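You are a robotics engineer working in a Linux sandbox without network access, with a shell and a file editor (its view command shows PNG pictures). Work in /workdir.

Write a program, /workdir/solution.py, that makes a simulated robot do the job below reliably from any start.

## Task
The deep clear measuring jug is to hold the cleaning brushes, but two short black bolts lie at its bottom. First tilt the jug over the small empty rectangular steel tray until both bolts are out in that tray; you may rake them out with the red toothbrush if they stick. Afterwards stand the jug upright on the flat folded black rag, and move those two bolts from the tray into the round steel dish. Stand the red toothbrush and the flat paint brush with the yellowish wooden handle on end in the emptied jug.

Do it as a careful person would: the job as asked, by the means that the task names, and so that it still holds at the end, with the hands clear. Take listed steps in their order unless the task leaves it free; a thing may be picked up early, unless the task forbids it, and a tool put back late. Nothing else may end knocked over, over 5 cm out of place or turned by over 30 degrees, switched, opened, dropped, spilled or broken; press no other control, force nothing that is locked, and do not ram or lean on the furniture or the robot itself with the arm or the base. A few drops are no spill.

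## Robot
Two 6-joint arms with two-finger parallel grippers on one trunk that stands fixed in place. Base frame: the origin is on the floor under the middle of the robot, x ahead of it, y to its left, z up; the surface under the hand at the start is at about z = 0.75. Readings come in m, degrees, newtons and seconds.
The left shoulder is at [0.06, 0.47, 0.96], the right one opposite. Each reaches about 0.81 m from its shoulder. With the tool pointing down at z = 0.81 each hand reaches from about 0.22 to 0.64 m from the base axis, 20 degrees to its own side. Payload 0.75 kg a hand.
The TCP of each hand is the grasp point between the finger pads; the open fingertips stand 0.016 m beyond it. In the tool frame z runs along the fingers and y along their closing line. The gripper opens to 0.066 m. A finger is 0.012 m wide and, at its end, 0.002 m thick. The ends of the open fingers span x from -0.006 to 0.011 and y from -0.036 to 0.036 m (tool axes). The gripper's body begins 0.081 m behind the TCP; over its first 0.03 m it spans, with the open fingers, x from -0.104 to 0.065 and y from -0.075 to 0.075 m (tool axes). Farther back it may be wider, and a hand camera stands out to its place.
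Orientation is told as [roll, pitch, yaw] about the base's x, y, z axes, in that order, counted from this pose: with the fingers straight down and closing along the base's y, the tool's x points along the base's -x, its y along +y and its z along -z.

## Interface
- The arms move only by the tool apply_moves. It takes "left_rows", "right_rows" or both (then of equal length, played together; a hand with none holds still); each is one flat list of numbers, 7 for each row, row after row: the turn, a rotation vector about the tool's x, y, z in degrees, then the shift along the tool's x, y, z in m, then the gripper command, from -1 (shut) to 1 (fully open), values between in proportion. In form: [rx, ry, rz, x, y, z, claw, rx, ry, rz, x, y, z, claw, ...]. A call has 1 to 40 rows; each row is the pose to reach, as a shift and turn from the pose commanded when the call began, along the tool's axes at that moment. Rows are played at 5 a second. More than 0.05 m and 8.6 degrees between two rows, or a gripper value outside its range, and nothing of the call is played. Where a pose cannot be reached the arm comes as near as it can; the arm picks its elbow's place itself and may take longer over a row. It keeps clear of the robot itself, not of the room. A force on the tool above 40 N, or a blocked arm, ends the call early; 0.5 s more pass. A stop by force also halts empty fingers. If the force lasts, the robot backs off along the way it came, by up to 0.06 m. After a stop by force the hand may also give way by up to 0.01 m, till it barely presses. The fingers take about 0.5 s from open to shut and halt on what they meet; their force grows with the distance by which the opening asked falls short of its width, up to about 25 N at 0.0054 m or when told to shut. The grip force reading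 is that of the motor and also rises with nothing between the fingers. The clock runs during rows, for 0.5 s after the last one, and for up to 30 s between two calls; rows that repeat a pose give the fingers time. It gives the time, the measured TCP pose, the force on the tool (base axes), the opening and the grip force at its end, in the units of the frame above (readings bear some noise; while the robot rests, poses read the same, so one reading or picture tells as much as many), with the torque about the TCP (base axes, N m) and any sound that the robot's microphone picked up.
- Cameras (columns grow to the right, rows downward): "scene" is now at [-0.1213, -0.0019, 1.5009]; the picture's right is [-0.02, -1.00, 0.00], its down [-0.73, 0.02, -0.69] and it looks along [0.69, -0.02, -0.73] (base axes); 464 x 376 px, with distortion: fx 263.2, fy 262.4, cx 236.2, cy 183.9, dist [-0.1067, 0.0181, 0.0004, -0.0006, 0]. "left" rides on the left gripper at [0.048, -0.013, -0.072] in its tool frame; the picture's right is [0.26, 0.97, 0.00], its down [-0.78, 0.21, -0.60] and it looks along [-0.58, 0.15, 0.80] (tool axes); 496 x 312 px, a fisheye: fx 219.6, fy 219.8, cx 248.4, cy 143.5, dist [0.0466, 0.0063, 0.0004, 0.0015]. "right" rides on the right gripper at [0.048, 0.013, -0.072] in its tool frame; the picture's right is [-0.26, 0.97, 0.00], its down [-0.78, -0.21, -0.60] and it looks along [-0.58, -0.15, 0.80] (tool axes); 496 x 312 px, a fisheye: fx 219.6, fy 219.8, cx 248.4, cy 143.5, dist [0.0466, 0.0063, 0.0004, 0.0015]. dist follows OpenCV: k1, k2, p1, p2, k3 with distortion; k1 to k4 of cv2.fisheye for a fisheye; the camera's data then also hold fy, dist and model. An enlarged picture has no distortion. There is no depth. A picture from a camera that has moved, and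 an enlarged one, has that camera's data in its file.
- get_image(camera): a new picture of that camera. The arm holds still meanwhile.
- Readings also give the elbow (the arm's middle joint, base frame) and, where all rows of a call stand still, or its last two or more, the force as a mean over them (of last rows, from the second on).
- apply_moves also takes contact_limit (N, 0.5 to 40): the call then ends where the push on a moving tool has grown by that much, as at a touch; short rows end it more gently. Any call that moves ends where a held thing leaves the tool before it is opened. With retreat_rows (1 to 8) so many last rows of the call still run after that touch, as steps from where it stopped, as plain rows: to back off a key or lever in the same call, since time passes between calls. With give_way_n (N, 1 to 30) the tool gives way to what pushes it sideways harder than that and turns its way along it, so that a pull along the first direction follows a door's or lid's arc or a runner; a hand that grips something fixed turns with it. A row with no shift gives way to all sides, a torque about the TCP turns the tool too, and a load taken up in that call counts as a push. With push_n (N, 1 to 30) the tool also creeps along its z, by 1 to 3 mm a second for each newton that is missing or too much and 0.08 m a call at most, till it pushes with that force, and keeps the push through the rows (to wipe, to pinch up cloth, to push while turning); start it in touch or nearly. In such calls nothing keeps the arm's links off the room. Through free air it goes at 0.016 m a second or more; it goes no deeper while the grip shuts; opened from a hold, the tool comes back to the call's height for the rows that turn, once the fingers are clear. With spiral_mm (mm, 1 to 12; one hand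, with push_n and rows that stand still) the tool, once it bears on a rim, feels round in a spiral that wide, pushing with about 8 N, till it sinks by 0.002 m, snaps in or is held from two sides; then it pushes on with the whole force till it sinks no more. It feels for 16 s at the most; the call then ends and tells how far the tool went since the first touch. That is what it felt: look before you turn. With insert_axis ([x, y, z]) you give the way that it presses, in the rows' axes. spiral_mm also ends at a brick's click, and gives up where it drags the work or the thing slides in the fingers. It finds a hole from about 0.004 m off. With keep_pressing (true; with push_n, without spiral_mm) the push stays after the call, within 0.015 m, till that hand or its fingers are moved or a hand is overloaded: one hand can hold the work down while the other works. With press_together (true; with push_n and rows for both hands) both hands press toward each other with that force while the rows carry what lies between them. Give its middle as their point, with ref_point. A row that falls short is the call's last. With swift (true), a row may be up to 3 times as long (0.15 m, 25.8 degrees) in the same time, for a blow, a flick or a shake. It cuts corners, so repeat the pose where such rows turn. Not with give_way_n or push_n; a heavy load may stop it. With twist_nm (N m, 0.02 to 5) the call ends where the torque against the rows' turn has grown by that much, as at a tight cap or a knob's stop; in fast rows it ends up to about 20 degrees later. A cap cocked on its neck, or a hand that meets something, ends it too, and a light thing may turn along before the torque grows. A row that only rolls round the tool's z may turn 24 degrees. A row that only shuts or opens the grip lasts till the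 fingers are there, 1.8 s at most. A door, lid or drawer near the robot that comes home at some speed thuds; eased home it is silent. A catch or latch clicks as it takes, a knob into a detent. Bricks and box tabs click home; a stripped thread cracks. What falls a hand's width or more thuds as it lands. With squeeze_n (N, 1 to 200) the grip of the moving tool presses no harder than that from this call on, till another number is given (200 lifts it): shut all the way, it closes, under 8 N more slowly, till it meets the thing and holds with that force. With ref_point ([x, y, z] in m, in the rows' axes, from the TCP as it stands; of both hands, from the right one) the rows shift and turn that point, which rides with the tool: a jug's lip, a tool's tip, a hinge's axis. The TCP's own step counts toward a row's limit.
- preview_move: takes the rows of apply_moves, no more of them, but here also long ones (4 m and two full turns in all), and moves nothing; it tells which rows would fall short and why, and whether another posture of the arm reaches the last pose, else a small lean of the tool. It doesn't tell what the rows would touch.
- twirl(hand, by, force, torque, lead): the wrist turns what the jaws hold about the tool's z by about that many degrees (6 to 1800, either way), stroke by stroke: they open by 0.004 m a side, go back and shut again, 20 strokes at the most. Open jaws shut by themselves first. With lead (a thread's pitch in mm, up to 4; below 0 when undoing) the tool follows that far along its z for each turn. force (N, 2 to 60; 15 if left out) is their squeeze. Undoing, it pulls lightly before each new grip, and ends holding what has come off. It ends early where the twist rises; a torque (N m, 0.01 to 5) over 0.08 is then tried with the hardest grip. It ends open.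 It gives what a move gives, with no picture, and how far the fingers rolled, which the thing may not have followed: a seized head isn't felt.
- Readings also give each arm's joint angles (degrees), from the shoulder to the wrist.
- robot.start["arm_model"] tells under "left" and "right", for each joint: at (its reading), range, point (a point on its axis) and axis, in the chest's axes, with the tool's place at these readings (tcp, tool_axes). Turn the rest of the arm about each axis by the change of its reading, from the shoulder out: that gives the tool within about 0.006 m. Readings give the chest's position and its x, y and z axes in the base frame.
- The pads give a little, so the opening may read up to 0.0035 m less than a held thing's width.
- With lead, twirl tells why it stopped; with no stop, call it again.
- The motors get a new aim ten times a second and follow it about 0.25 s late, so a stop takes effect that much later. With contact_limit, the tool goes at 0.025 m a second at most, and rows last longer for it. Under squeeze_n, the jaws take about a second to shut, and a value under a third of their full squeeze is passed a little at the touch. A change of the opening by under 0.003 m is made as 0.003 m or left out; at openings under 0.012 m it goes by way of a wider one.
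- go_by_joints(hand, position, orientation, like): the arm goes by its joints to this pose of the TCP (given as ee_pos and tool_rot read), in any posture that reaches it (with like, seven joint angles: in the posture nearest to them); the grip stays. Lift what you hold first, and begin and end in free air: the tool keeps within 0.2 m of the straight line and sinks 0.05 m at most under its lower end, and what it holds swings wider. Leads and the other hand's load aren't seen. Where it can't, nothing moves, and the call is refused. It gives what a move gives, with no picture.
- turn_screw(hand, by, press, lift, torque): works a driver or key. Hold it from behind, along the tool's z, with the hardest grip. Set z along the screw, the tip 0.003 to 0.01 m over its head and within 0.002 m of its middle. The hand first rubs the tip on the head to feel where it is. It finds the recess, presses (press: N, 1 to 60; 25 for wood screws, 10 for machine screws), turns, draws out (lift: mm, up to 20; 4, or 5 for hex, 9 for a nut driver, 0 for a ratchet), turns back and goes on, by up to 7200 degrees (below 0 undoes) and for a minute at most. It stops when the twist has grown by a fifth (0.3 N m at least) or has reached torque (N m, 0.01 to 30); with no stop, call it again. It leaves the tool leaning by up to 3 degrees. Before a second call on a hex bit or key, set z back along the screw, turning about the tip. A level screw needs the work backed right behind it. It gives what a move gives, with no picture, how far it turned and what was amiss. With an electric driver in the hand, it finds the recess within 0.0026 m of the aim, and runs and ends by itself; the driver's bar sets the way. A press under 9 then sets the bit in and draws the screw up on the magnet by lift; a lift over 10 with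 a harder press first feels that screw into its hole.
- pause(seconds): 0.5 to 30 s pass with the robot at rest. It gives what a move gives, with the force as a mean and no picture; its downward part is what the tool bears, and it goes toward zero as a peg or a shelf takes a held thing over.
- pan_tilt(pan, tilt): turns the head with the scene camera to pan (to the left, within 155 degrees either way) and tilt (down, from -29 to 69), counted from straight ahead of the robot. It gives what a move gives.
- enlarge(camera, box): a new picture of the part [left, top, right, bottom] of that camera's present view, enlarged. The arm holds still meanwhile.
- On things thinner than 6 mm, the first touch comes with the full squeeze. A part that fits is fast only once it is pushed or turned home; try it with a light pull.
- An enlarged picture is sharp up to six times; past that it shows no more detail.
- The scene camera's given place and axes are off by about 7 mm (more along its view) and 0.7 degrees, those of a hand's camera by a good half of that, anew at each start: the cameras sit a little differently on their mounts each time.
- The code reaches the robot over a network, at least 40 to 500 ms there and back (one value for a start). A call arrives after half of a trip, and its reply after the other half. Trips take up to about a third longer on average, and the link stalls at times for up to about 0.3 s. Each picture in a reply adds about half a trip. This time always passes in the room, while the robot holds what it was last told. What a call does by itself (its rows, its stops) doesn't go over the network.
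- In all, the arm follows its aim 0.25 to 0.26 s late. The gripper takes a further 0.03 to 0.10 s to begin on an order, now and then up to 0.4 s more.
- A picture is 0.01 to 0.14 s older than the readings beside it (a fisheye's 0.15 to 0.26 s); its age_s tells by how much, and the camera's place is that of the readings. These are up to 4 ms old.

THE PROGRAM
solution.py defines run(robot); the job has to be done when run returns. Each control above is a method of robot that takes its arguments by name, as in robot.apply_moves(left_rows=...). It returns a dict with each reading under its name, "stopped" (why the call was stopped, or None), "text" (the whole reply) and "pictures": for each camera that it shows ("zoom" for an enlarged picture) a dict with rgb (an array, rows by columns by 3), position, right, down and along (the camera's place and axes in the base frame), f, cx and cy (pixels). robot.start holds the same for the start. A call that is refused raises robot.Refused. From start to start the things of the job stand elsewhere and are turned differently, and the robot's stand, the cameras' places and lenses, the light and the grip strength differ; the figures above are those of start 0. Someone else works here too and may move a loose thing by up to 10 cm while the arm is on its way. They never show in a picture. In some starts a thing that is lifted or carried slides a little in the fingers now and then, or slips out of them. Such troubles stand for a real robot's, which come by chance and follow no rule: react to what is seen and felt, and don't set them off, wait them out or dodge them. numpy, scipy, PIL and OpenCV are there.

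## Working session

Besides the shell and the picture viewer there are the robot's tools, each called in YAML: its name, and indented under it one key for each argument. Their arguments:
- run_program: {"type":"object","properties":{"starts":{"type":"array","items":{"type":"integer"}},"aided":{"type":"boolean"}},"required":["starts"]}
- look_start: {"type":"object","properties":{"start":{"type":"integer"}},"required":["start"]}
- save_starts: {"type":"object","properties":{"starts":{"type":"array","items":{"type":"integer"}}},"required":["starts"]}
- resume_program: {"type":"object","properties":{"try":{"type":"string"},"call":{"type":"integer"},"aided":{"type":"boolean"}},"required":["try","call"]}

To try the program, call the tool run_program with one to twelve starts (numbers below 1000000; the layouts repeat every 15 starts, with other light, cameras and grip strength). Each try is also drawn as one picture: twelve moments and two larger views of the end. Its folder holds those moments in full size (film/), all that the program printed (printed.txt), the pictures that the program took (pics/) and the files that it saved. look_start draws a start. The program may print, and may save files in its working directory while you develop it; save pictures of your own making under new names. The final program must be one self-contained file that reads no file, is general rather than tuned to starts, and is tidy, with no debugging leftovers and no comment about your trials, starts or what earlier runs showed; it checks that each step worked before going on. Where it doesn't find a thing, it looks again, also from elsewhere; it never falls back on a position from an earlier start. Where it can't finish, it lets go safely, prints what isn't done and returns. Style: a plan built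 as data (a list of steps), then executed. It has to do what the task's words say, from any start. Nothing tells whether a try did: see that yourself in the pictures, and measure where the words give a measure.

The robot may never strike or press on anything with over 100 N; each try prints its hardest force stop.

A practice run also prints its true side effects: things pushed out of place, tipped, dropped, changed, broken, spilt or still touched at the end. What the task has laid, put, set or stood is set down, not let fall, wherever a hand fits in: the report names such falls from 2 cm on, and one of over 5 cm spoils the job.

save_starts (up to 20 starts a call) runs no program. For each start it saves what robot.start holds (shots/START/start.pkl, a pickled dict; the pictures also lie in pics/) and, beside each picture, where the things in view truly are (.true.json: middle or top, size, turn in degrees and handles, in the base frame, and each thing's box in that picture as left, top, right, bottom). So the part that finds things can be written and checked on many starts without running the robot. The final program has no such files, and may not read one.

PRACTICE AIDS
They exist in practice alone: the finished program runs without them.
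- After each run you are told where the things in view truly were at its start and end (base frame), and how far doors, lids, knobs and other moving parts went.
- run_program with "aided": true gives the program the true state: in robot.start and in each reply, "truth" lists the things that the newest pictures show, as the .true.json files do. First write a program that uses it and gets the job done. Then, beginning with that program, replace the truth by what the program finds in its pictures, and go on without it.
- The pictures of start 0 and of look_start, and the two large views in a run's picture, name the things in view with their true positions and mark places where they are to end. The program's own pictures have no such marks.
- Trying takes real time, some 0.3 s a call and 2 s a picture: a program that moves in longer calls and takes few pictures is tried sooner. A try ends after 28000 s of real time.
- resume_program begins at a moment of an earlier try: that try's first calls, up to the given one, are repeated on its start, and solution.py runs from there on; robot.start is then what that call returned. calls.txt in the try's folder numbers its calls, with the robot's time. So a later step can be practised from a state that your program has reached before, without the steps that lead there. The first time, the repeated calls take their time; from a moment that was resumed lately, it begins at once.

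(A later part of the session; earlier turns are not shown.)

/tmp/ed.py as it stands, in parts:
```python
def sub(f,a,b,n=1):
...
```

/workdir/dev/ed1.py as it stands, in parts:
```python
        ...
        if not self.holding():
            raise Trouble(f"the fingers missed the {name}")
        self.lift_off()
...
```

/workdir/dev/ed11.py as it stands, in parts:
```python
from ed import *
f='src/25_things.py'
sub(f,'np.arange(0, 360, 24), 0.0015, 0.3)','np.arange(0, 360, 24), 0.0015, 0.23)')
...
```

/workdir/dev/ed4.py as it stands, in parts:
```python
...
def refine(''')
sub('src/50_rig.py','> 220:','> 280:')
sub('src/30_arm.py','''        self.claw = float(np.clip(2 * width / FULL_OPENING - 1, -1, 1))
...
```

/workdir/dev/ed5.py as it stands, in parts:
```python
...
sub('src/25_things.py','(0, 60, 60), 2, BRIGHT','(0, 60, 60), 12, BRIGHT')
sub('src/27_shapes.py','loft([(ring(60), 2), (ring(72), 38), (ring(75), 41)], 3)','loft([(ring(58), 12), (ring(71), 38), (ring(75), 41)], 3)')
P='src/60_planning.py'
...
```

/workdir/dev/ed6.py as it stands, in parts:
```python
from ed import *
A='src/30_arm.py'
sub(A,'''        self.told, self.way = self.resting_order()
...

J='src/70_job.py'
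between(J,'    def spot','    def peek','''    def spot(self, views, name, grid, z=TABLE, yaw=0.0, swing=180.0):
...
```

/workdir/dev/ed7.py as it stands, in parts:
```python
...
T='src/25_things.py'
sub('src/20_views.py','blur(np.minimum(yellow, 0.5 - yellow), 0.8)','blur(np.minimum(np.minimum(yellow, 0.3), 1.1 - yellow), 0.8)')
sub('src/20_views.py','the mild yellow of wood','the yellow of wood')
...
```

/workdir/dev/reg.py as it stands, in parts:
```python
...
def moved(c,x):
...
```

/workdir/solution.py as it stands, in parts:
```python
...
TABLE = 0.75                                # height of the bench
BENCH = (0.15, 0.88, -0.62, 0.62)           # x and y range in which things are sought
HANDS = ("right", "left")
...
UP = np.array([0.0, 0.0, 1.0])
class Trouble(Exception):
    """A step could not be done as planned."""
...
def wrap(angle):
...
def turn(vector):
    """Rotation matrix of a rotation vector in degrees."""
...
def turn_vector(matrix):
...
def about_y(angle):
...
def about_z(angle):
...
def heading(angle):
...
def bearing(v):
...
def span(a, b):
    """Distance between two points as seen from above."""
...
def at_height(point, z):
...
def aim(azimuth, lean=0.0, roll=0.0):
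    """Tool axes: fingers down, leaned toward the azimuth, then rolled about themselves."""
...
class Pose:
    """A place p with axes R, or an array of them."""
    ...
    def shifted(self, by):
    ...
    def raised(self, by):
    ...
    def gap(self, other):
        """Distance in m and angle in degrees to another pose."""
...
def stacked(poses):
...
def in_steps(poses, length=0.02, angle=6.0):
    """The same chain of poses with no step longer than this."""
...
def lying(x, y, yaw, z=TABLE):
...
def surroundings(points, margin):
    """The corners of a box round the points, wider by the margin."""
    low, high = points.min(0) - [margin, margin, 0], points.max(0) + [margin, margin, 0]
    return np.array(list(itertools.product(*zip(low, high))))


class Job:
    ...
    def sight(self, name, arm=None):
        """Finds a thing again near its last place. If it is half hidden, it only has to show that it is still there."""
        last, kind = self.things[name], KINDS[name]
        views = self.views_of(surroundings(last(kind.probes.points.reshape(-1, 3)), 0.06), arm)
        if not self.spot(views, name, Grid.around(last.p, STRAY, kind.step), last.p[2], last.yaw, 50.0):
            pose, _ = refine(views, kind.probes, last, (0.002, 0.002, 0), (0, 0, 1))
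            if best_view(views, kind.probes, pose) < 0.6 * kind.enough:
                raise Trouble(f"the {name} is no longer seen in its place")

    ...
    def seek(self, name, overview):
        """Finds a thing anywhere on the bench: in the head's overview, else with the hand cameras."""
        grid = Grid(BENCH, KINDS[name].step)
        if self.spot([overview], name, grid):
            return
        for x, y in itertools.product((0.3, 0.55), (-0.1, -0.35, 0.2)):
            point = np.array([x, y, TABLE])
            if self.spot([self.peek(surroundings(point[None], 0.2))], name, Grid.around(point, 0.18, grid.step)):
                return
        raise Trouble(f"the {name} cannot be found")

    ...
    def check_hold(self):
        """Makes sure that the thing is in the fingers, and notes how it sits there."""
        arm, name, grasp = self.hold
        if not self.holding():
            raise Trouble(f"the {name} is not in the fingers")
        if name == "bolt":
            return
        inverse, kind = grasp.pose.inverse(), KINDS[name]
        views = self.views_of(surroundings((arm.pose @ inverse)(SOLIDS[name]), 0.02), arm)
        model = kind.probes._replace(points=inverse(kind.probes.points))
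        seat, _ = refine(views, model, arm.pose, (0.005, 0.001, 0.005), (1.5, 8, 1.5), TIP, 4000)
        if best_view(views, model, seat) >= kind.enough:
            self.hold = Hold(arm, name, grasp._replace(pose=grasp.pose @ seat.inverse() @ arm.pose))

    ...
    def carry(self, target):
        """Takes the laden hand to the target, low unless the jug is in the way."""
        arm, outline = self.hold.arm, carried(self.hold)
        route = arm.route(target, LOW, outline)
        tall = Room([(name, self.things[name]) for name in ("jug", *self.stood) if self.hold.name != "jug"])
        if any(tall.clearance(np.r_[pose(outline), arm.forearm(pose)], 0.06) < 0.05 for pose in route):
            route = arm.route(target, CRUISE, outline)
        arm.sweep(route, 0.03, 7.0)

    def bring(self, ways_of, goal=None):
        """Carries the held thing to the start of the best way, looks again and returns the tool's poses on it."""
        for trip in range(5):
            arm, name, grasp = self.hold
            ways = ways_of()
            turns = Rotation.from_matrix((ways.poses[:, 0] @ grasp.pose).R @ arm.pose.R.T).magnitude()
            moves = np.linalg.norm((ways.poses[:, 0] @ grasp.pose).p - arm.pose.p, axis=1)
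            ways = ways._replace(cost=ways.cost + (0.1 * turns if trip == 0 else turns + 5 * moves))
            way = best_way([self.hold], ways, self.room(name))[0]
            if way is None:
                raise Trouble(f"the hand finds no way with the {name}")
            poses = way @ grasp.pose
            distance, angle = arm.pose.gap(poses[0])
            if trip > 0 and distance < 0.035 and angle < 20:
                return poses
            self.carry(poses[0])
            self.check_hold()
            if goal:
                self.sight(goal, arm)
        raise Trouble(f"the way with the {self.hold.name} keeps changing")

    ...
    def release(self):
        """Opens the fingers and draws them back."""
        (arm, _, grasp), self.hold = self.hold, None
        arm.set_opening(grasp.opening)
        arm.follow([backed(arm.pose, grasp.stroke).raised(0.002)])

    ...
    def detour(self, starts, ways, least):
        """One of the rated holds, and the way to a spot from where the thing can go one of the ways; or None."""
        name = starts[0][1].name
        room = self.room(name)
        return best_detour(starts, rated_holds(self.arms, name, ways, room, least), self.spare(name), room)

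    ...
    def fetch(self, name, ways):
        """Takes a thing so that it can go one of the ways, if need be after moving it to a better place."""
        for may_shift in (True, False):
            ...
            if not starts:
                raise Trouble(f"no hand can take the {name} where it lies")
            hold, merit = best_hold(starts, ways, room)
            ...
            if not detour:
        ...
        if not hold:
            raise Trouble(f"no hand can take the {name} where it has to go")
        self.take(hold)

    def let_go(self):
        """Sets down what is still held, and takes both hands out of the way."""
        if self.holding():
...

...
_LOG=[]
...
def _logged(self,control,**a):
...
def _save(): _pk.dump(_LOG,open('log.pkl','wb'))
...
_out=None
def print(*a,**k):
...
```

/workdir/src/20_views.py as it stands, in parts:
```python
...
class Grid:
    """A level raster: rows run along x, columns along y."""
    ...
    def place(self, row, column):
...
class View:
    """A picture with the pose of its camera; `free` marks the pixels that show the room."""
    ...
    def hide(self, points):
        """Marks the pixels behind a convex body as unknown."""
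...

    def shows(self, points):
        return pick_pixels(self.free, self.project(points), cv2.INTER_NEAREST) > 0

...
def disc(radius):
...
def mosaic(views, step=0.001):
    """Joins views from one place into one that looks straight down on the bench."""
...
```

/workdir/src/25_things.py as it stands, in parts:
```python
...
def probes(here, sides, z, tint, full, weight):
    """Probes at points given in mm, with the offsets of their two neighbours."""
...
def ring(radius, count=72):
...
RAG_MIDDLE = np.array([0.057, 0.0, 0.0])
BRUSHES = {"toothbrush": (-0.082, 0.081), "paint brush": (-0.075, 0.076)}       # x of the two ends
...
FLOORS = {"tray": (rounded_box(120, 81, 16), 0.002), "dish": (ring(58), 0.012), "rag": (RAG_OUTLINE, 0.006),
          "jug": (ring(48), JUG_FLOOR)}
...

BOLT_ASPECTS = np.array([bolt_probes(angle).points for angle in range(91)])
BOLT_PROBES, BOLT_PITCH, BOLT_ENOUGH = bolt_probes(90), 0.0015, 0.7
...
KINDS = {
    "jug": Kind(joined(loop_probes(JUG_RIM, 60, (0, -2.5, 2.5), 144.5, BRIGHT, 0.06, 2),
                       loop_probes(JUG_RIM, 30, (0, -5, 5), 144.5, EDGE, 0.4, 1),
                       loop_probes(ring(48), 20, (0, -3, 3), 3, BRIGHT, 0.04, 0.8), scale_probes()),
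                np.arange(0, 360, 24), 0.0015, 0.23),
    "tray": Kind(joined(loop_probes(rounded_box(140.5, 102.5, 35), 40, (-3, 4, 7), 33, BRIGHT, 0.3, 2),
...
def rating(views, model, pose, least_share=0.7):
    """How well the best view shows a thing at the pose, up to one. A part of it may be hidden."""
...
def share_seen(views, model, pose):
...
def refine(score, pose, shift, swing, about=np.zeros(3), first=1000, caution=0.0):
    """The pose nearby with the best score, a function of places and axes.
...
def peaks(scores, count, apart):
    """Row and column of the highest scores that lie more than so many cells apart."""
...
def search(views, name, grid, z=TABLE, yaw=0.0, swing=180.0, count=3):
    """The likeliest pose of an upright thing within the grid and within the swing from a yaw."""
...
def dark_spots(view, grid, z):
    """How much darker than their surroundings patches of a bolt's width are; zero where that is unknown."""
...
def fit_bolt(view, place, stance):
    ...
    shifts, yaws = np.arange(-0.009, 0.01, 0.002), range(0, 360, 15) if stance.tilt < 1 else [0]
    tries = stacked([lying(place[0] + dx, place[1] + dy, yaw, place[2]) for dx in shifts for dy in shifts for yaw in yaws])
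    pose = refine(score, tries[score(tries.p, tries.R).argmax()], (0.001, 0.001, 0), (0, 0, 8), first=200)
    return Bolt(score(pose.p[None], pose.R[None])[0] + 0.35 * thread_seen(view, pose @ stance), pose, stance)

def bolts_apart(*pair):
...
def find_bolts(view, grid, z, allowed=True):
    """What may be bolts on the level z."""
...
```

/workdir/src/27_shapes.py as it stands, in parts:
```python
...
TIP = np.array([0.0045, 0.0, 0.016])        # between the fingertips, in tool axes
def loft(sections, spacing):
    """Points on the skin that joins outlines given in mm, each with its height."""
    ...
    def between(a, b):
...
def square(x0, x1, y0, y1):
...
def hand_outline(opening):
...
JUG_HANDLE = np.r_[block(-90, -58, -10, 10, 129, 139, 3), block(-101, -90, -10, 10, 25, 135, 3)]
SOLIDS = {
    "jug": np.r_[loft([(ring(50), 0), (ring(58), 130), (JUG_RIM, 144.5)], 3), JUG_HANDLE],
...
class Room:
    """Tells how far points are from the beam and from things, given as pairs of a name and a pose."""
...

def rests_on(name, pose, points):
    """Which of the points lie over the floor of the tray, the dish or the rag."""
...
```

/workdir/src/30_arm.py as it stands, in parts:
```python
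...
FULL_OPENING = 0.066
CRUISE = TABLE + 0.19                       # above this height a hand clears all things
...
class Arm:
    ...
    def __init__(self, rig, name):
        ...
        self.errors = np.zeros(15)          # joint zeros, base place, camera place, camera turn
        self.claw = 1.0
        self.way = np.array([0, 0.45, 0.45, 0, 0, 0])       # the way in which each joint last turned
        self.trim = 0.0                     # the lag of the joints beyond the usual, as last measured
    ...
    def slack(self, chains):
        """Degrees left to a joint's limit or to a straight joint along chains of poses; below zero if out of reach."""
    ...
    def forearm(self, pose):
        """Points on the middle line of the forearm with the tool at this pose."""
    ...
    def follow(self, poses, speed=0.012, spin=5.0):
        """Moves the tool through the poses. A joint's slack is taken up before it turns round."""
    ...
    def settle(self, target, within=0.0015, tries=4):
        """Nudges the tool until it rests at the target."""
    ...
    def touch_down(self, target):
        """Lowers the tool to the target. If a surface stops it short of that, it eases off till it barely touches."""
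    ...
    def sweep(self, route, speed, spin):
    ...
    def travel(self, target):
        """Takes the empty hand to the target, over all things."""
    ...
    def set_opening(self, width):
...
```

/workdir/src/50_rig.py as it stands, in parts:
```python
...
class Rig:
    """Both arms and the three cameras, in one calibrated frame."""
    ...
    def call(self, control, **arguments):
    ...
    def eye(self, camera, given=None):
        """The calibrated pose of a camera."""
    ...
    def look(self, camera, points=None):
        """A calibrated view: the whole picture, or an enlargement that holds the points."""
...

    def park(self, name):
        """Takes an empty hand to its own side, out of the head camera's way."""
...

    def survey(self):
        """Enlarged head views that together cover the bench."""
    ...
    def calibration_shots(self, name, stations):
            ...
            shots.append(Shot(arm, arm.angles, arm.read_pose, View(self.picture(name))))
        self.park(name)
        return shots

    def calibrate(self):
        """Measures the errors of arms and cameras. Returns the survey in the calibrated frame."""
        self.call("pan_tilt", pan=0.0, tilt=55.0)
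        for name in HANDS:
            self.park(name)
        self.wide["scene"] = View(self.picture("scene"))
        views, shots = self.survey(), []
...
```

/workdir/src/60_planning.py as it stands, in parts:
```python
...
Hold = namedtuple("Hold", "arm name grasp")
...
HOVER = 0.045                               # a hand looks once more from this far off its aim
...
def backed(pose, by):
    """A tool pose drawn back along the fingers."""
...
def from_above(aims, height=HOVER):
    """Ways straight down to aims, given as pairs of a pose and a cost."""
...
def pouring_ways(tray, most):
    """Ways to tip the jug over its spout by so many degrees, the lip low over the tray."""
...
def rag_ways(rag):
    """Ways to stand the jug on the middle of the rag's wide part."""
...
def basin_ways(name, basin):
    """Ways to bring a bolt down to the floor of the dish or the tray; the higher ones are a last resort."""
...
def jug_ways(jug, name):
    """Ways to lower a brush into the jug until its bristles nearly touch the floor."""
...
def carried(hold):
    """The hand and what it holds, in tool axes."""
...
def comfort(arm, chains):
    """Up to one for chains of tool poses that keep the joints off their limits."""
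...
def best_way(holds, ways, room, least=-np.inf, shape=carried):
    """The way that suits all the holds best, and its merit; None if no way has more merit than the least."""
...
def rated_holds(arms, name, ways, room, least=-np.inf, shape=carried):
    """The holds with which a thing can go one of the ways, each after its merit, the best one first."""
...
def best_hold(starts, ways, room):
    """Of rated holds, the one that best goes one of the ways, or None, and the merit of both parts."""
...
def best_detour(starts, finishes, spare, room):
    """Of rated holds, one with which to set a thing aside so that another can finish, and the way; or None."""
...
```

```bash
cd /workdir && cat > src/70_job.py <<'E'
# ---------------------------------------------------------------- keeping track of the things

STRAY = 0.12                                # a thing is sought this far round its last place
THINGS = ("tray", "dish", "rag", "jug", *BRUSHES)


def surroundings(points, margin):
    """The corners of a box round the points, wider by the margin."""
    points = np.reshape(points, (-1, 3))
    low, high = points.min(0) - [margin, margin, 0], points.max(0) + [margin, margin, 0]
    return np.array(list(itertools.product(*zip(low, high))))


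class Bench:
    """What is known of the things on the bench, and the ways to look at them."""

    def __init__(self, rig):
        self.rig = rig
        self.things = {}                    # the last known pose of each thing that rests on the bench
        self.bolts = {"tray": [], "dish": []}
        self.stood = {}                     # the brushes in the jug, in its axes
        self.first_sight = None

    def jug_and_brushes(self):
        jug = self.things.get("jug")
        return [("jug", jug)] + [(name, jug @ pose) for name, pose in self.stood.items()] if jug else []

    def room(self, without):
        others = [(name, pose) for name, pose in self.things.items() if name not in (without, "jug")]
        bolts = [("bolt", pose) for poses in self.bolts.values() for pose in poses]
        return Room(others + bolts + self.jug_and_brushes() * (without != "jug"))

    def views_of(self, points, arm=None):
        return [self.rig.look(camera, points) for camera in ["scene"] + ([arm.name] if arm else [])]

    def rest_height(self, name, point):
        for below in ("tray", "dish", "rag"):
            if below != name and below in self.things and rests_on(below, self.things[below], point):
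                return TABLE + FLOORS[below][1]
        return TABLE

    def spot(self, views, name, grid, z=TABLE, yaw=0.0, swing=180.0):
        """The likeliest pose of a thing within the grid, on what it would rest on there, and its rating."""
        pose = search(views, name, grid, z, yaw, swing)
        height = self.rest_height(name, pose.p)
        if height != z:
            pose = search(views, name, Grid.around(pose.p, 0.015, grid.step), height, pose.yaw, 30.0, count=1)
        return pose, rating(views, KINDS[name].probes, pose)

    def finds(self, views, name, point=None, radius=STRAY):
        """Seeks a thing round a point or on the whole bench, and notes its pose if it is there."""
        kind = KINDS[name]
        if name in BRUSHES and "jug" in self.things:
            views = [view.without(self.things["jug"](JUG_CONTENTS)) for view in views]
        pose, score = self.spot(views, name, Grid(BENCH, kind.step) if point is None else Grid.around(point, radius, kind.step))
        if score >= kind.enough:
            self.things[name] = pose
        return score >= kind.enough

    def finds_again(self, name, arm=None):
        """Seeks a thing near its last place. Partly hidden, it only has to show that it is still there."""
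        last, (model, _, step, enough) = self.things[name], KINDS[name]
        views = self.views_of(surroundings(last(model.points), 0.06), arm)
        stayed = refine(functools.partial(likeness, views, model), last, (0.003, 0.003, 0), (0, 0, 2), caution=0.005)
        staying = rating(views, model, stayed, 0.25)
        pose, score = self.spot(views, name, Grid.around(last.p, STRAY, step), last.p[2], last.yaw, 50.0)
        distance, angle = last.gap(pose)
        if score >= enough and (distance < 0.015 and angle < 15 or score > 1.25 * staying):
            self.things[name] = pose
            return True
        return staying >= 0.7 * enough or arm is not None and share_seen(views, model, last) < 0.3

    def sight(self, name, arm):
        """Looks again, also with this hand's camera, at a thing that the hand is near."""
        if not (self.finds_bolt_again(arm) if name == "bolt" else self.finds_again(name, arm)):
            raise Trouble(f"the {name} is no longer seen in its place")

    def locate(self, *names):
        """Finds things with the hands free: near their last places, else anywhere, else with the hand cameras."""
        for name in names:
            self.rig.use(None)
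            if name in self.things and self.finds_again(name) or self.finds([mosaic(self.rig.survey())], name):
                continue
            points = [self.things[name].p] if name in self.things else []
            for point in points + [[x, y, TABLE] for x in (0.32, 0.56) for y in (-0.1, -0.35, 0.2)]:
                around = surroundings(point, 0.2)
                if self.finds(self.views_of(around, self.rig.peek(around, floor=CRUISE + 0.08)), name, point, 0.18):
                    break
            else:
                raise Trouble(f"the {name} cannot be found")

    def take_stock(self, views):
        """Notes the poses of all things that the head's survey shows, and returns it as one view."""
        overview = mosaic(views)
        for name in THINGS:
            if name not in self.stood and not (name in self.things and self.finds([overview], name, self.things[name].p)):
                self.finds([overview], name)
        return overview

    def count_bolts(self, place, expected):
        """Counts the bolts in the tray or the dish, quarter by quarter; if they are too few, also from over each quarter."""
        self.locate(place)
        pose, (outline, height) = self.things[place], FLOORS[place]
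        half = np.r_[np.max(outline, 0) * 5e-4, 0.0]
        floor, found = pose.raised(height), []
        quarters = [floor(half * (np.array([sx, sy, 0]) + square_corners())) for sx, sy, _ in square_corners()]
        for parts in [quarters] + [[quarter] for quarter in quarters]:
            arm = self.rig.peek(np.concatenate(parts))
            for part in parts:
                grid = Grid.around(part.mean(0), np.ptp(part, axis=0).max() / 2 + 0.005, 0.001)
                view = self.rig.look(arm.name, part.mean(0) + (part - part.mean(0)) * (1 + 0.02 / half[:2].min()))
                found += find_bolts(view, grid, floor.p[2], rests_on(place, pose, grid.points(0), 0.004))
            self.bolts[place] = [bolt.pose for bolt in sure_bolts(found)[:2]]
            if len(self.bolts[place]) >= expected:
                break
        return len(self.bolts[place])

    def finds_bolt_again(self, arm):
        """Seeks the bolt that is to be taken near its last place, keeping the sense of its axis."""
        last = self.things["bolt"]
        view = self.rig.look(arm.name, surroundings(last.p, 0.045))
        found = sure_bolts(find_bolts(view, Grid.around(last.p, 0.03, 0.001), last.p[2]))
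        found = [bolt for bolt in found if all(span(bolt.pose.p, other.p) > 0.005 for other in self.bolts["tray"])]
        if not found:
            return view.shows(last(SOLIDS["bolt"])).mean() < 0.8
        _, pose, stance = min(found, key=lambda bolt: span(bolt.pose.p, last.p))
        self.things["bolt"] = Pose(pose.p, about_z(last.yaw + (stance.tilt < 1) * wrap(2 * (pose.yaw - last.yaw)) / 2))
        return True

    def stray_bolts(self):
        """Seeks bolts on the bench: at dark spots that were not there at first, and along the way from tray to dish."""
        def outside(grid):
            return ~np.any([rests_on(name, self.things[name], grid.points(0), -0.02) for name in self.bolts], 0)

        self.locate("tray", "dish")
        grid = Grid(BENCH, 0.002)
        now, then = (dark_spots(view, grid, TABLE) for view in (mosaic(self.rig.survey()), self.first_sight))
        new = (now - cv2.dilate(then, disc(3))) * outside(grid)
        points = [at_height(grid.place(*cell), TABLE) for cell in peaks(new, 5, 20) if new[cell] > 0.2]
        tray, dish = self.things["tray"].p, self.things["dish"].p
        for point in points + list(np.linspace(tray, dish, 6)[2:5]):
            around, grid = surroundings(point, 0.07), Grid.around(point, 0.06, 0.001)
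            view = self.rig.look(self.rig.peek(around).name, around)
            found = sure_bolts(find_bolts(view, grid, self.rest_height("bolt", point), outside(grid)))
            if found:
                return [bolt.pose for bolt in found]
        return []

    def sees_standing(self, name):
        """Looks into the jug for a brush, with the head and from one or more other sides."""
        self.locate("jug")
        jug = self.things["jug"]
        around = surroundings(jug(JUG_CONTENTS), 0.01)
        views, side = self.views_of(around), bearing(jug.p - self.rig.eye("scene").p)
        for azimuth in (side - 90, side + 90, side):
            views.append(self.rig.look(self.rig.peek(around, aim(azimuth, 45)[:, 2], CRUISE + 0.02).name, around))
            pose, score = find_standing(views, name, jug)
            if score >= STANDING_ENOUGH:
                self.stood[name] = jug.inverse() @ pose
                return True
        self.stood.pop(name, None)
        return False


# ---------------------------------------------------------------- handling them

LOW = TABLE + 0.075                         # a load is carried at this height where nothing tall is near
INLAND = 0.35                               # beyond this x, a load that slips stays on the bench


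class Hands:
    """Takes, carries and sets down one thing at a time."""

    def __init__(self, rig, bench):
        self.rig, self.bench = rig, bench
        self.hold = None
        self.spare_place = None             # the far end of a bare strip of the bench

    def holding(self):
        return self.hold is not None and self.hold.arm.opening > 0.0015

    def check_hold(self):
        """Makes sure that the thing is in the fingers, and notes how it sits there."""
        arm, name, grasp = self.hold
        if not self.holding():
            raise Trouble(f"the {name} has slipped out of the fingers")
        if name == "bolt":
            return
        inverse, kind = grasp.pose.inverse(), KINDS[name]
        views = self.bench.views_of(surroundings((arm.pose @ inverse)(SOLIDS[name]), 0.02), arm)
        model = kind.probes._replace(points=inverse(kind.probes.points))
        slide, caution = (0.005, 0.008) if name == "jug" else (0.002, 0.03)
        seat = refine(functools.partial(likeness, views, model), arm.pose, (slide, 0.001, slide), (1.5, 5, 1.5), TIP, 4000, caution)
        if rating(views, model, seat) >= kind.enough:
            self.hold = Hold(arm, name, grasp._replace(pose=grasp.pose @ seat.inverse() @ arm.pose))

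    def close_on(self, hold):
        """Shuts the fingers on a thing. If a stop halts them, it eases off and lets them go on."""
        arm, name, grasp = hold
        self.hold = Hold(arm, name, grasp._replace(pose=self.bench.things[name].inverse() @ arm.pose))
        try:
            arm.set_opening(0.0)
        except Trouble:
            arm.follow([arm.pose.raised(0.001)])
            self.rig.call("pause", seconds=1.0)
        if not self.holding():
            raise Trouble(f"the fingers missed the {name}")
        if name == "bolt" and 0.0135 < arm.opening < 0.018:
            self.release()
            raise Trouble("the fingers did not get one bolt squarely")
        del self.bench.things[name]

    def lift_off(self):
        """Lifts what was grasped: first a little aside if it lies under something, then away from the bench's edge."""
        arm, name, grasp = self.hold
        outline, room, start = carried(self.hold), self.bench.room(name), arm.pose.raised(0.004)

        def clearance(poses, enough):
            return min(room.clearance(pose(outline), enough) for pose in in_steps(poses, 0.012))

        asides = [np.zeros(3)] + [0.015 * heading(azimuth) for azimuth in range(0, 360, 30)]
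        aside = max(asides, key=lambda by: clearance([start.shifted(by), start.shifted(by).raised(0.036)], 0.005))
        if aside.any():
            arm.follow([start, start.shifted(aside)], 0.005)
        top = start.shifted(aside).raised(HOVER)
        inward = max(0.0, INLAND - (top @ grasp.pose.inverse()).p[0]) * heading(0)
        ends = (top.shifted(share * inward) for share in (1.0, 0.75, 0.5, 0.25))
        free = (end for end in ends if arm.slack(stacked([top, end])) > 4 and clearance([top, end], 0.02) > 0.011)
        arm.follow([top, next(free, top)], 0.02)

    def take(self, hold):
        """Closes in on a thing, looking twice on the way, grasps it and lifts it. Gives up if it has moved."""
        arm, name, grasp = hold
        things = self.bench.things
        planned = things[name]
        self.rig.use(arm)
        arm.set_opening(grasp.opening)
        arm.travel(backed(planned @ grasp.pose, grasp.stroke))
        for share, within in ((0.8, 0.003), (0.35, 0.0015)):
            self.bench.sight(name, arm)
            distance, angle = planned.gap(things[name])
            if distance > 0.01 or angle > 15:
                return False
            arm.settle(backed(things[name] @ grasp.pose, share * grasp.stroke), within)
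        arm.touch_down(things[name] @ grasp.pose)
        self.close_on(hold)
        self.lift_off()
        self.check_hold()
        return True

    def carry(self, target):
        """Takes the laden hand to the target, low unless the jug is in the way."""
        arm, outline, tall = self.hold.arm, carried(self.hold), Room(self.bench.jug_and_brushes())
        route = arm.route(target, LOW, outline)
        if any(tall.clearance(np.r_[pose(outline), arm.forearm(pose)], 0.06) < 0.05 for pose in route):
            route = arm.route(target, CRUISE, outline)
        arm.sweep(route, 0.03, 7.0)

    def bring(self, ways_of, goal=None):
        """Carries the held thing to the start of the best way, looks again and returns the tool's poses on it."""
        for trip in range(5):
            arm, name, grasp = self.hold
            ways = ways_of()
            starts = ways.poses[:, 0] @ grasp.pose
            turns = Rotation.from_matrix(starts.R @ arm.pose.R.T).magnitude()
            moves = np.linalg.norm(starts.p - arm.pose.p, axis=1)
            ways = ways._replace(cost=ways.cost + (0.1 * turns if trip == 0 else turns + 5 * moves))
            way = best_way([self.hold], ways, self.bench.room(name))[0]
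            if way is None:
                raise Trouble(f"the hand finds no way with the {name}")
            poses = way @ grasp.pose
            distance, angle = arm.pose.gap(poses[0])
            if trip > 0 and distance < 0.035 and angle < 20:
                return poses
            self.carry(poses[0])
            self.check_hold()
            if goal:
                self.bench.sight(goal, arm)
        raise Trouble(f"the way with the {self.hold.name} keeps changing")

    def put(self, ways_of, goal=None):
        """Sets the held thing down at the end of the best way, lets go and draws back. Returns its pose."""
        poses = self.bring(ways_of, goal)
        arm, name, grasp = self.hold
        arm.settle(poses[0], 0.003)
        arm.settle(poses[-1].raised(0.012), 0.002)
        arm.touch_down(poses[-1])
        if not self.holding():
            raise Trouble(f"the {name} has slipped out of the fingers")
        pose = arm.pose @ grasp.pose.inverse()
        self.release()
        return lying(*pose.p[:2], pose.yaw, self.bench.rest_height(name, pose.p))

    def release(self):
        """Opens the fingers and draws them back."""
        (arm, _, grasp), self.hold = self.hold, None
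        arm.set_opening(grasp.opening)
        arm.follow([backed(arm.pose, grasp.stroke).raised(0.002)])

    def spare_ways(self, name):
        return spare_ways(name, self.spare_place, self.bench.room(name))

    def holds(self, name):
        """The rated holds with which a thing can be taken where it lies."""
        return rated_holds(self.rig.arms.values(), name, from_above([(self.bench.things[name], 0.0)]),
                           self.bench.room(name), shape=bare)

    def detour(self, starts, ways, least):
        """One of the rated holds, and the way to a spot from where the thing can go one of the ways; or None."""
        name = starts[0][1].name
        room = self.bench.room(name)
        return best_detour(starts, rated_holds(self.rig.arms.values(), name, ways, room, least), self.spare_ways(name), room)

    def put_aside(self, way):
        name = self.hold.name
        ways = from_above((way[-1] @ lying(0, 0, yaw, 0), abs(yaw) / 20) for yaw in (0, -10, 10, -20, 20))
        self.bench.things[name] = self.put(lambda: ways)

    def fetch(self, name, ways):
        """Takes a thing so that it can go one of the ways, if need be after moving it to a better place."""
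        may_shift = True
        for _ in range(5):
            starts = self.holds(name)
            if not starts:
                raise Trouble(f"no hand can take the {name} where it lies")
            hold, merit = best_hold(starts, ways, self.bench.room(name))
            detour = may_shift and merit < 2.3 and self.detour(starts, ways, merit - 1.0)
            if not (detour or hold):
                raise Trouble(f"no hand can take the {name} where it has to go")
            if self.take(detour[0] if detour else hold):
                if not detour:
                    return
                self.put_aside(detour[1])
                may_shift = False
        raise Trouble(f"the {name} keeps moving")

    def let_go(self):
        """Sets down what is still held, and takes both hands out of the way."""
        if self.holding():
            self.check_hold()
            name = self.hold.name
            ways = basin_ways("tray", self.bench.things["tray"]) if name == "bolt" else self.spare_ways(name)
            self.bench.things[name] = self.put(lambda: ways)
        if self.hold:
            self.release()
        self.rig.use(None)


# ---------------------------------------------------------------- the steps of the job

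class Job:
    """Each step, and the check that it has worked."""

    def __init__(self, robot):
        self.rig = Rig(robot)
        self.bench = Bench(self.rig)
        self.hands = Hands(self.rig, self.bench)
        self.things = self.bench.things
        self.pours = self.bolt_trips = 0

    def recover(self):
        self.hands.let_go()
        self.things.pop("bolt", None)
        if self.bench.first_sight:
            self.bench.take_stock(self.rig.survey())

    def get_bearings(self):
        self.bench.first_sight = self.bench.take_stock(self.rig.calibrate())
        self.bench.locate(*(name for name in THINGS if name not in self.things))
        self.hands.spare_place = self.things["jug"].p

    def has_bearings(self):
        return self.hands.spare_place is not None

    def pour(self):
        """Tips the jug over the tray, further each time. A bolt that has jumped out of the tray is put back instead."""
        def ways():
            return pouring_ways(self.things["tray"], most)

        strays = self.bench.stray_bolts() if self.pours else []
        if strays:
            return self.shift_bolt(strays, "tray")
        most = min(125 + 12 * self.pours, 150)
        self.bench.locate("tray", "jug")
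        self.hands.fetch("jug", ways())
        poses, arm = self.hands.bring(ways, "tray"), self.hands.hold.arm
        steep = int(10 * 85 / most) + 1
        arm.follow(list(poses[:steep]), 0.025, 6.0)
        self.pours += 1
        arm.follow(list(poses[steep:]), 0.012, 2.0)
        arm.follow(list(poses[::-1].raised(0.02)), 0.025, 7.0)
        self.hands.check_hold()
        detour = self.hands.detour([(0.0, self.hands.hold)], rag_ways(self.things["rag"]), 0.0)
        if detour:
            self.hands.put_aside(detour[1])
        self.hands.let_go()

    def bolts_are_out(self):
        return self.pours > 0 and self.bench.count_bolts("tray", 2) == 2

    def stand_jug(self):
        def ways():
            return rag_ways(self.things["rag"])

        self.hands.fetch("jug", ways())
        self.things["jug"] = self.hands.put(ways, "rag")

    def jug_is_on_rag(self):
        self.bench.locate("rag", "jug")
        return span(self.things["jug"].p, self.things["rag"](RAG_MIDDLE)) < 0.02

    def shift_bolt(self, bolts, goal):
        """Moves one of the bolts into the tray or the dish; the fingers may push the other one only if they have to."""
        def ways():
            return basin_ways(goal, self.things[goal])

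        resting = [bolt for bolt in self.bench.bolts["tray"] if bolt not in bolts]
        for bolt, others in [(one, [other for other in bolts if other is not one]) for one in bolts] + [(bolts[0], [])]:
            self.things["bolt"], self.bench.bolts["tray"] = bolt, resting + others
            if self.hands.holds("bolt"):
                break
        self.hands.fetch("bolt", ways())
        self.hands.put(ways, goal)

    def move_bolt(self):
        self.bench.locate("dish")
        self.bench.count_bolts("tray", max(1, 2 - len(self.bench.bolts["dish"])))
        bolts = self.bench.bolts["tray"] or self.bench.stray_bolts()
        if not bolts:
            raise Trouble("no bolt is left to be seen")
        self.bolt_trips += 1
        self.shift_bolt(bolts, "dish")

    def bolts_are_in_dish(self, count):
        return self.bolt_trips >= count and self.bench.count_bolts("dish", count) >= count

    def stand_brush(self, name):
        def ways():
            return jug_ways(self.things["jug"], name)

        self.bench.locate("jug", name)
        self.hands.fetch(name, ways())
        self.hands.put(ways, "jug")

    def brush_stands(self, name):
        return name not in self.things and self.bench.sees_standing(name)

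    def clear_hands(self):
        self.hands.let_go()

    def hands_are_clear(self):
        return self.hands.hold is None and all(self.rig.is_parked(arm) for arm in self.rig.arms.values())


E
cat > src/80_plan.py <<'E'
# ---------------------------------------------------------------- the plan

# what is to be achieved, the skill that does it, and the check that it holds
Step = namedtuple("Step", "words do done")
BEARINGS = Step("calibrate and find all things", Job.get_bearings, Job.has_bearings)
POUR = Step("tilt the jug until both bolts lie in the tray", Job.pour, Job.bolts_are_out)
JUG = Step("stand the jug upright on the rag", Job.stand_jug, Job.jug_is_on_rag)
BOLTS = [Step(f"move the {which} bolt into the dish", Job.move_bolt, functools.partial(Job.bolts_are_in_dish, count=count))
         for count, which in ((1, "first"), (2, "second"))]
STAND = [Step(f"stand the {name} in the jug", functools.partial(Job.stand_brush, name=name),
              functools.partial(Job.brush_stands, name=name)) for name in BRUSHES]
CLEAR = Step("take the hands clear", Job.clear_hands, Job.hands_are_clear)
PLAN = [BEARINGS, POUR, JUG, *BOLTS, *STAND,
        JUG, BOLTS[1], *STAND,              # what has to hold at the end is checked, and mended, once more
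        CLEAR]
TRIES = 5


def achieve(job, step):
    """Works on a step until its check holds or the tries are spent."""
    for tried in range(TRIES + 1):
        try:
            if job.troubled:
                job.recover()
            if step.done(job):
                return True
            if tried < TRIES:
                step.do(job)
        except Trouble as trouble:
            print(f"While trying to {step.words}: {trouble}.")
            job.troubled = True
    return False


def run(robot):
    job, achieved = Job(robot), {}
    for step in PLAN:
        possible = step in (BEARINGS, CLEAR) or job.has_bearings()
        achieved[step.words] = possible and achieve(job, step)
    undone = [words for words, done in achieved.items() if not done]
    print("Not done: " + "; ".join(undone) + "." if undone else "The job is done.")
E
cd dev && cat > ed12.py <<'E'
from ed import *
f='src/70_job.py'
sub(f,'''        self.pours = self.bolt_trips = 0
''','''        self.pours = self.bolt_trips = 0
        self.troubled = False
''')
sub(f,'''            self.bench.take_stock(self.rig.survey())

''','''            self.bench.take_stock(self.rig.survey())
        self.troubled = False

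''')
sub(f,'''        quarters = [floor(half * (np.array([sx, sy, 0]) + square_corners())) for sx, sy, _ in square_corners()]
        for parts in [quarters] + [[quarter] for quarter in quarters]:
            arm = self.rig.peek(np.concatenate(parts))
            for part in parts:
                grid = Grid.around(part.mean(0), np.ptp(part, axis=0).max() / 2 + 0.005, 0.001)
                view = self.rig.look(arm.name, part.mean(0) + (part - part.mean(0)) * (1 + 0.02 / half[:2].min()))
                found += find_bolts(view, grid, floor.p[2], rests_on(place, pose, grid.points(0), 0.004))
''','''        corners = np.c_[square(-1, 1, -1, 1), np.zeros(4)]
        for middles in [corners * half, *(corners[:, None] * half)]:
            arm = self.rig.peek(floor(middles))
            for middle in middles:
                grid = Grid.around(floor(middle), np.linalg.norm(half), 0.001)
                view = self.rig.look(arm.name, floor(middle + corners * (half + 0.018)))
                found += find_bolts(view, grid, floor.p[2], rests_on(place, pose, grid.points(0), 0.004))
''')
f='src/50_rig.py'
between(f,'    def park(','    def survey','''    def is_parked(self, arm):
        return arm.pose.gap(arm.rest)[0] < 0.03

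    def use(self, working):
        """Takes the empty hands out of the head camera's way, except for the one that is to work."""
        for arm in self.arms.values():
            if arm is not working and not self.is_parked(arm):
                arm.travel(arm.rest)

    def peek(self, points, ray=-UP, floor=CRUISE):
        """Brings a hand to where it sees the points between its open fingers, as nearly along the ray as it can."""
        sights = np.array([aim(azimuth, slant, spin) for slant in (0, 15, 30, 45) for azimuth in range(0, 360, 30)
                           for spin in range(0, 360, 20)])
        rays, options = sights[..., 2], []
        for arm in self.arms.values():
            mount = self.mounts[arm.name].p
            axes = sights @ about_y(40) @ turn([-math.copysign(9, mount[1]), 0, 0])
            lowest = (axes @ hand_outline(FULL_OPENING)[::7].T)[:, 2].min(1)
            camera = axes @ mount
            distances = (floor - points[:, 2].mean() + camera[:, 2] - lowest) / -rays[:, 2]
            poses = Pose(points.mean(0) - distances[:, None] * rays - camera, axes)
            merits = 3 * rays @ ray + 0.3 * comfort(arm, poses[:, None]) + 0.05 * axes[:, :, 2] @ arm.pose.R[:, 2]
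            options.append((merits.max(), arm, poses[merits.argmax()]))
        merit, arm, pose = max(options, key=lambda option: option[0])
        if merit == -np.inf:
            raise Trouble(f"no hand can look at {points.mean(0).round(2)}")
        self.use(arm)
        arm.set_opening(FULL_OPENING)
        arm.travel(pose)
        return arm

''')
sub(f,'''        self.park(name)
        return shots''','''        self.use(None)
        return shots''')
sub(f,'''        for name in HANDS:
            self.park(name)
''','''        self.use(None)
''')
sub('src/30_arm.py','''        self.claw = 1.0
''','''        self.rest = Pose(self.links.shoulder + [0.2, -0.16 * self.links.sense, 0.14], aim(-35 * self.links.sense))
        self.claw = 1.0
''')
sub('src/20_views.py','''    def shows(self''','''    def without(self, points):
        view = View(self.picture, self.pose)
        view.free = self.free.copy()
        view.hide(points)
        return view

    def shows(self''')
f='src/27_shapes.py'
sub(f,'''SOLIDS = {''','''JUG_CONTENTS = loft([(ring(48, 16), 3), (ring(72, 16), 170)], 60)       # the space that standing brushes may take
SOLIDS = {''')
between(f,'def rests_on',None,'''def rests_on(name, pose, points, inset=0.0):
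    """Which of the points lie over the floor of the tray, the dish or the rag, at least so far from its edge."""
    corners = np.array(FLOORS[name][0], np.float32)
    local = 1e3 * pose.inverse()(points)[..., :2]
    inside = [cv2.pointPolygonTest(corners, (x, y), True) >= 1e3 * inset for x, y in local.reshape(-1, 2)]
    return np.reshape(inside, local.shape[:-1])


''')
sub('src/25_things.py','''BOLT_ASPECTS =''','''STANDING_ENOUGH = 0.45                      # the least score of a brush that is seen in the jug
BOLT_ASPECTS =''')
sub('src/25_things.py','''    tries = stacked([lying(place[0] + dx, place[1] + dy, yaw, place[2]) for dx in shifts for dy in shifts for yaw in yaws])
''','''    places = place + [[dx, dy, 0.0] for dx in shifts for dy in shifts]
    tries = Pose(np.repeat(places, len(yaws), 0), np.tile([about_z(yaw) for yaw in yaws], (len(places), 1, 1)))
''')
E
python3 ed12.py; cat > dbg.py <<'E'


# ---- development: tracing of the job
def _P(p): return f"({p.p[0]:.3f},{p.p[1]:.3f},{p.p[2]:.3f} yaw {p.yaw:.0f} tilt {p.tilt:.0f})"
def _wrap(cls,name):
    f=getattr(cls,name)
    def g(self,*a,**k):
        old=_logged.tag; _logged.tag=name+''.join(' '+x for x in a if isinstance(x,str))+''.join(' '+x.name for x in a if isinstance(x,Hold))
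        t=_time.process_time(); print(f'> {_logged.tag}')
        h0=getattr(self,'hold',None)
        try: r=f(self,*a,**k)
        finally: tag,_logged.tag=_logged.tag,old
        if name=='check_hold':
            d=h0.grasp.pose.inverse()@self.hold.grasp.pose
            print('   seat change mm',((d(TIP)-TIP)*1e3).round(1),'deg',turn_vector(d.R).round(1))
        if name=='count_bolts': print('   bolts',a[0],[_P(b) for b in self.bolts[a[0]]])
        if name in('finds_again','finds_bolt_again','take','sees_standing') and not r: print('   NO',tag)
        if _time.process_time()-t>8: print(f'< {tag} cpu {_time.process_time()-t:.0f}')
        return r
    setattr(cls,name,g)
for _c,_s in((Bench,'finds_again locate take_stock count_bolts finds_bolt_again stray_bolts sees_standing'),(Hands,'check_hold take bring put fetch let_go'),(Job,'recover pour stand_jug move_bolt stand_brush')):
    for _n in _s.split(): _wrap(_c,_n)
_spot=Bench.spot
def _spot2(self,views,name,*a,**k):
    r=_spot(self,views,name,*a,**k); print('   spot',name,len(views),_P(r[0]),round(float(r[1]),2)); return r
Bench.spot=_spot2
_sure=sure_bolts
def sure_bolts(c):
    r=_sure(c); rest=[b.score for b in c if all(bolts_apart(b,o) for o in r)]
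    print('   sure',[round(float(b.score),2) for b in r],'next',round(float(max(rest,default=0)),2)); return r
_fs=find_standing
def find_standing(v,name,jug):
    p,s=_fs(v,name,jug); print('   standing',name,len(v),round(float(s),2),'foot',((p([BRUSHES[name][1],0,0.0045])-jug.p)*1e3).round(),'lean',round(math.degrees(math.acos(-p.R[2,0]))),'toward',round(bearing(-p.R[:,0]))); return p,s
_look=Rig.look
def _look2(self,*a,**k):
    v=_look(self,*a,**k); _LOG[-1]['free']=np.packbits(v.free); 
    if _JOB: j=_JOB[0]; h=j.hands.hold; _LOG[-1]['things']={n:(p.p,p.R) for n,p in j.things.items()}; _LOG[-1]['hold']=h and (h.arm.name,h.name,h.grasp.pose.p,h.grasp.pose.R,h.arm.pose.p,h.arm.pose.R)
    return v
Rig.look=_look2
_JOB=[]
_init=Job.__init__
def _init2(self,robot): _init(self,robot); _JOB[:]=[self]
Job.__init__=_init2
_run=run
def run(robot):
    import traceback
    try: _run(robot)
    except Exception: print(traceback.format_exc()); raise
    finally:
        print('END clock',_JOB[0].rig.reading['clock'],'calls',_logged.n,'pictures',len(_LOG),'cpu',round(_time.process_time())); _save()
        _out.close(); _b.print(*[l for l in open('out.txt').read().split('\n') if l.startswith(('While','Not done','The ','END'))],sep='\n')
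E
cd .. && tail -3 src/60_planning.py && echo >> src/60_planning.py && echo >> src/60_planning.py && ./build.sh dev/dbg.py && python3 -m pyflakes solution.py 2>&1 | head; df -h /workdir | tail -1; du -sh runs
```

```text
        if way is not None:
            least, chosen = merit + between + finish, (hold, way)
    return chosen
python3.13: No module named pyflakes
/dev/vda        252G  4.8G   77G   6% /
3.1G	runs
```

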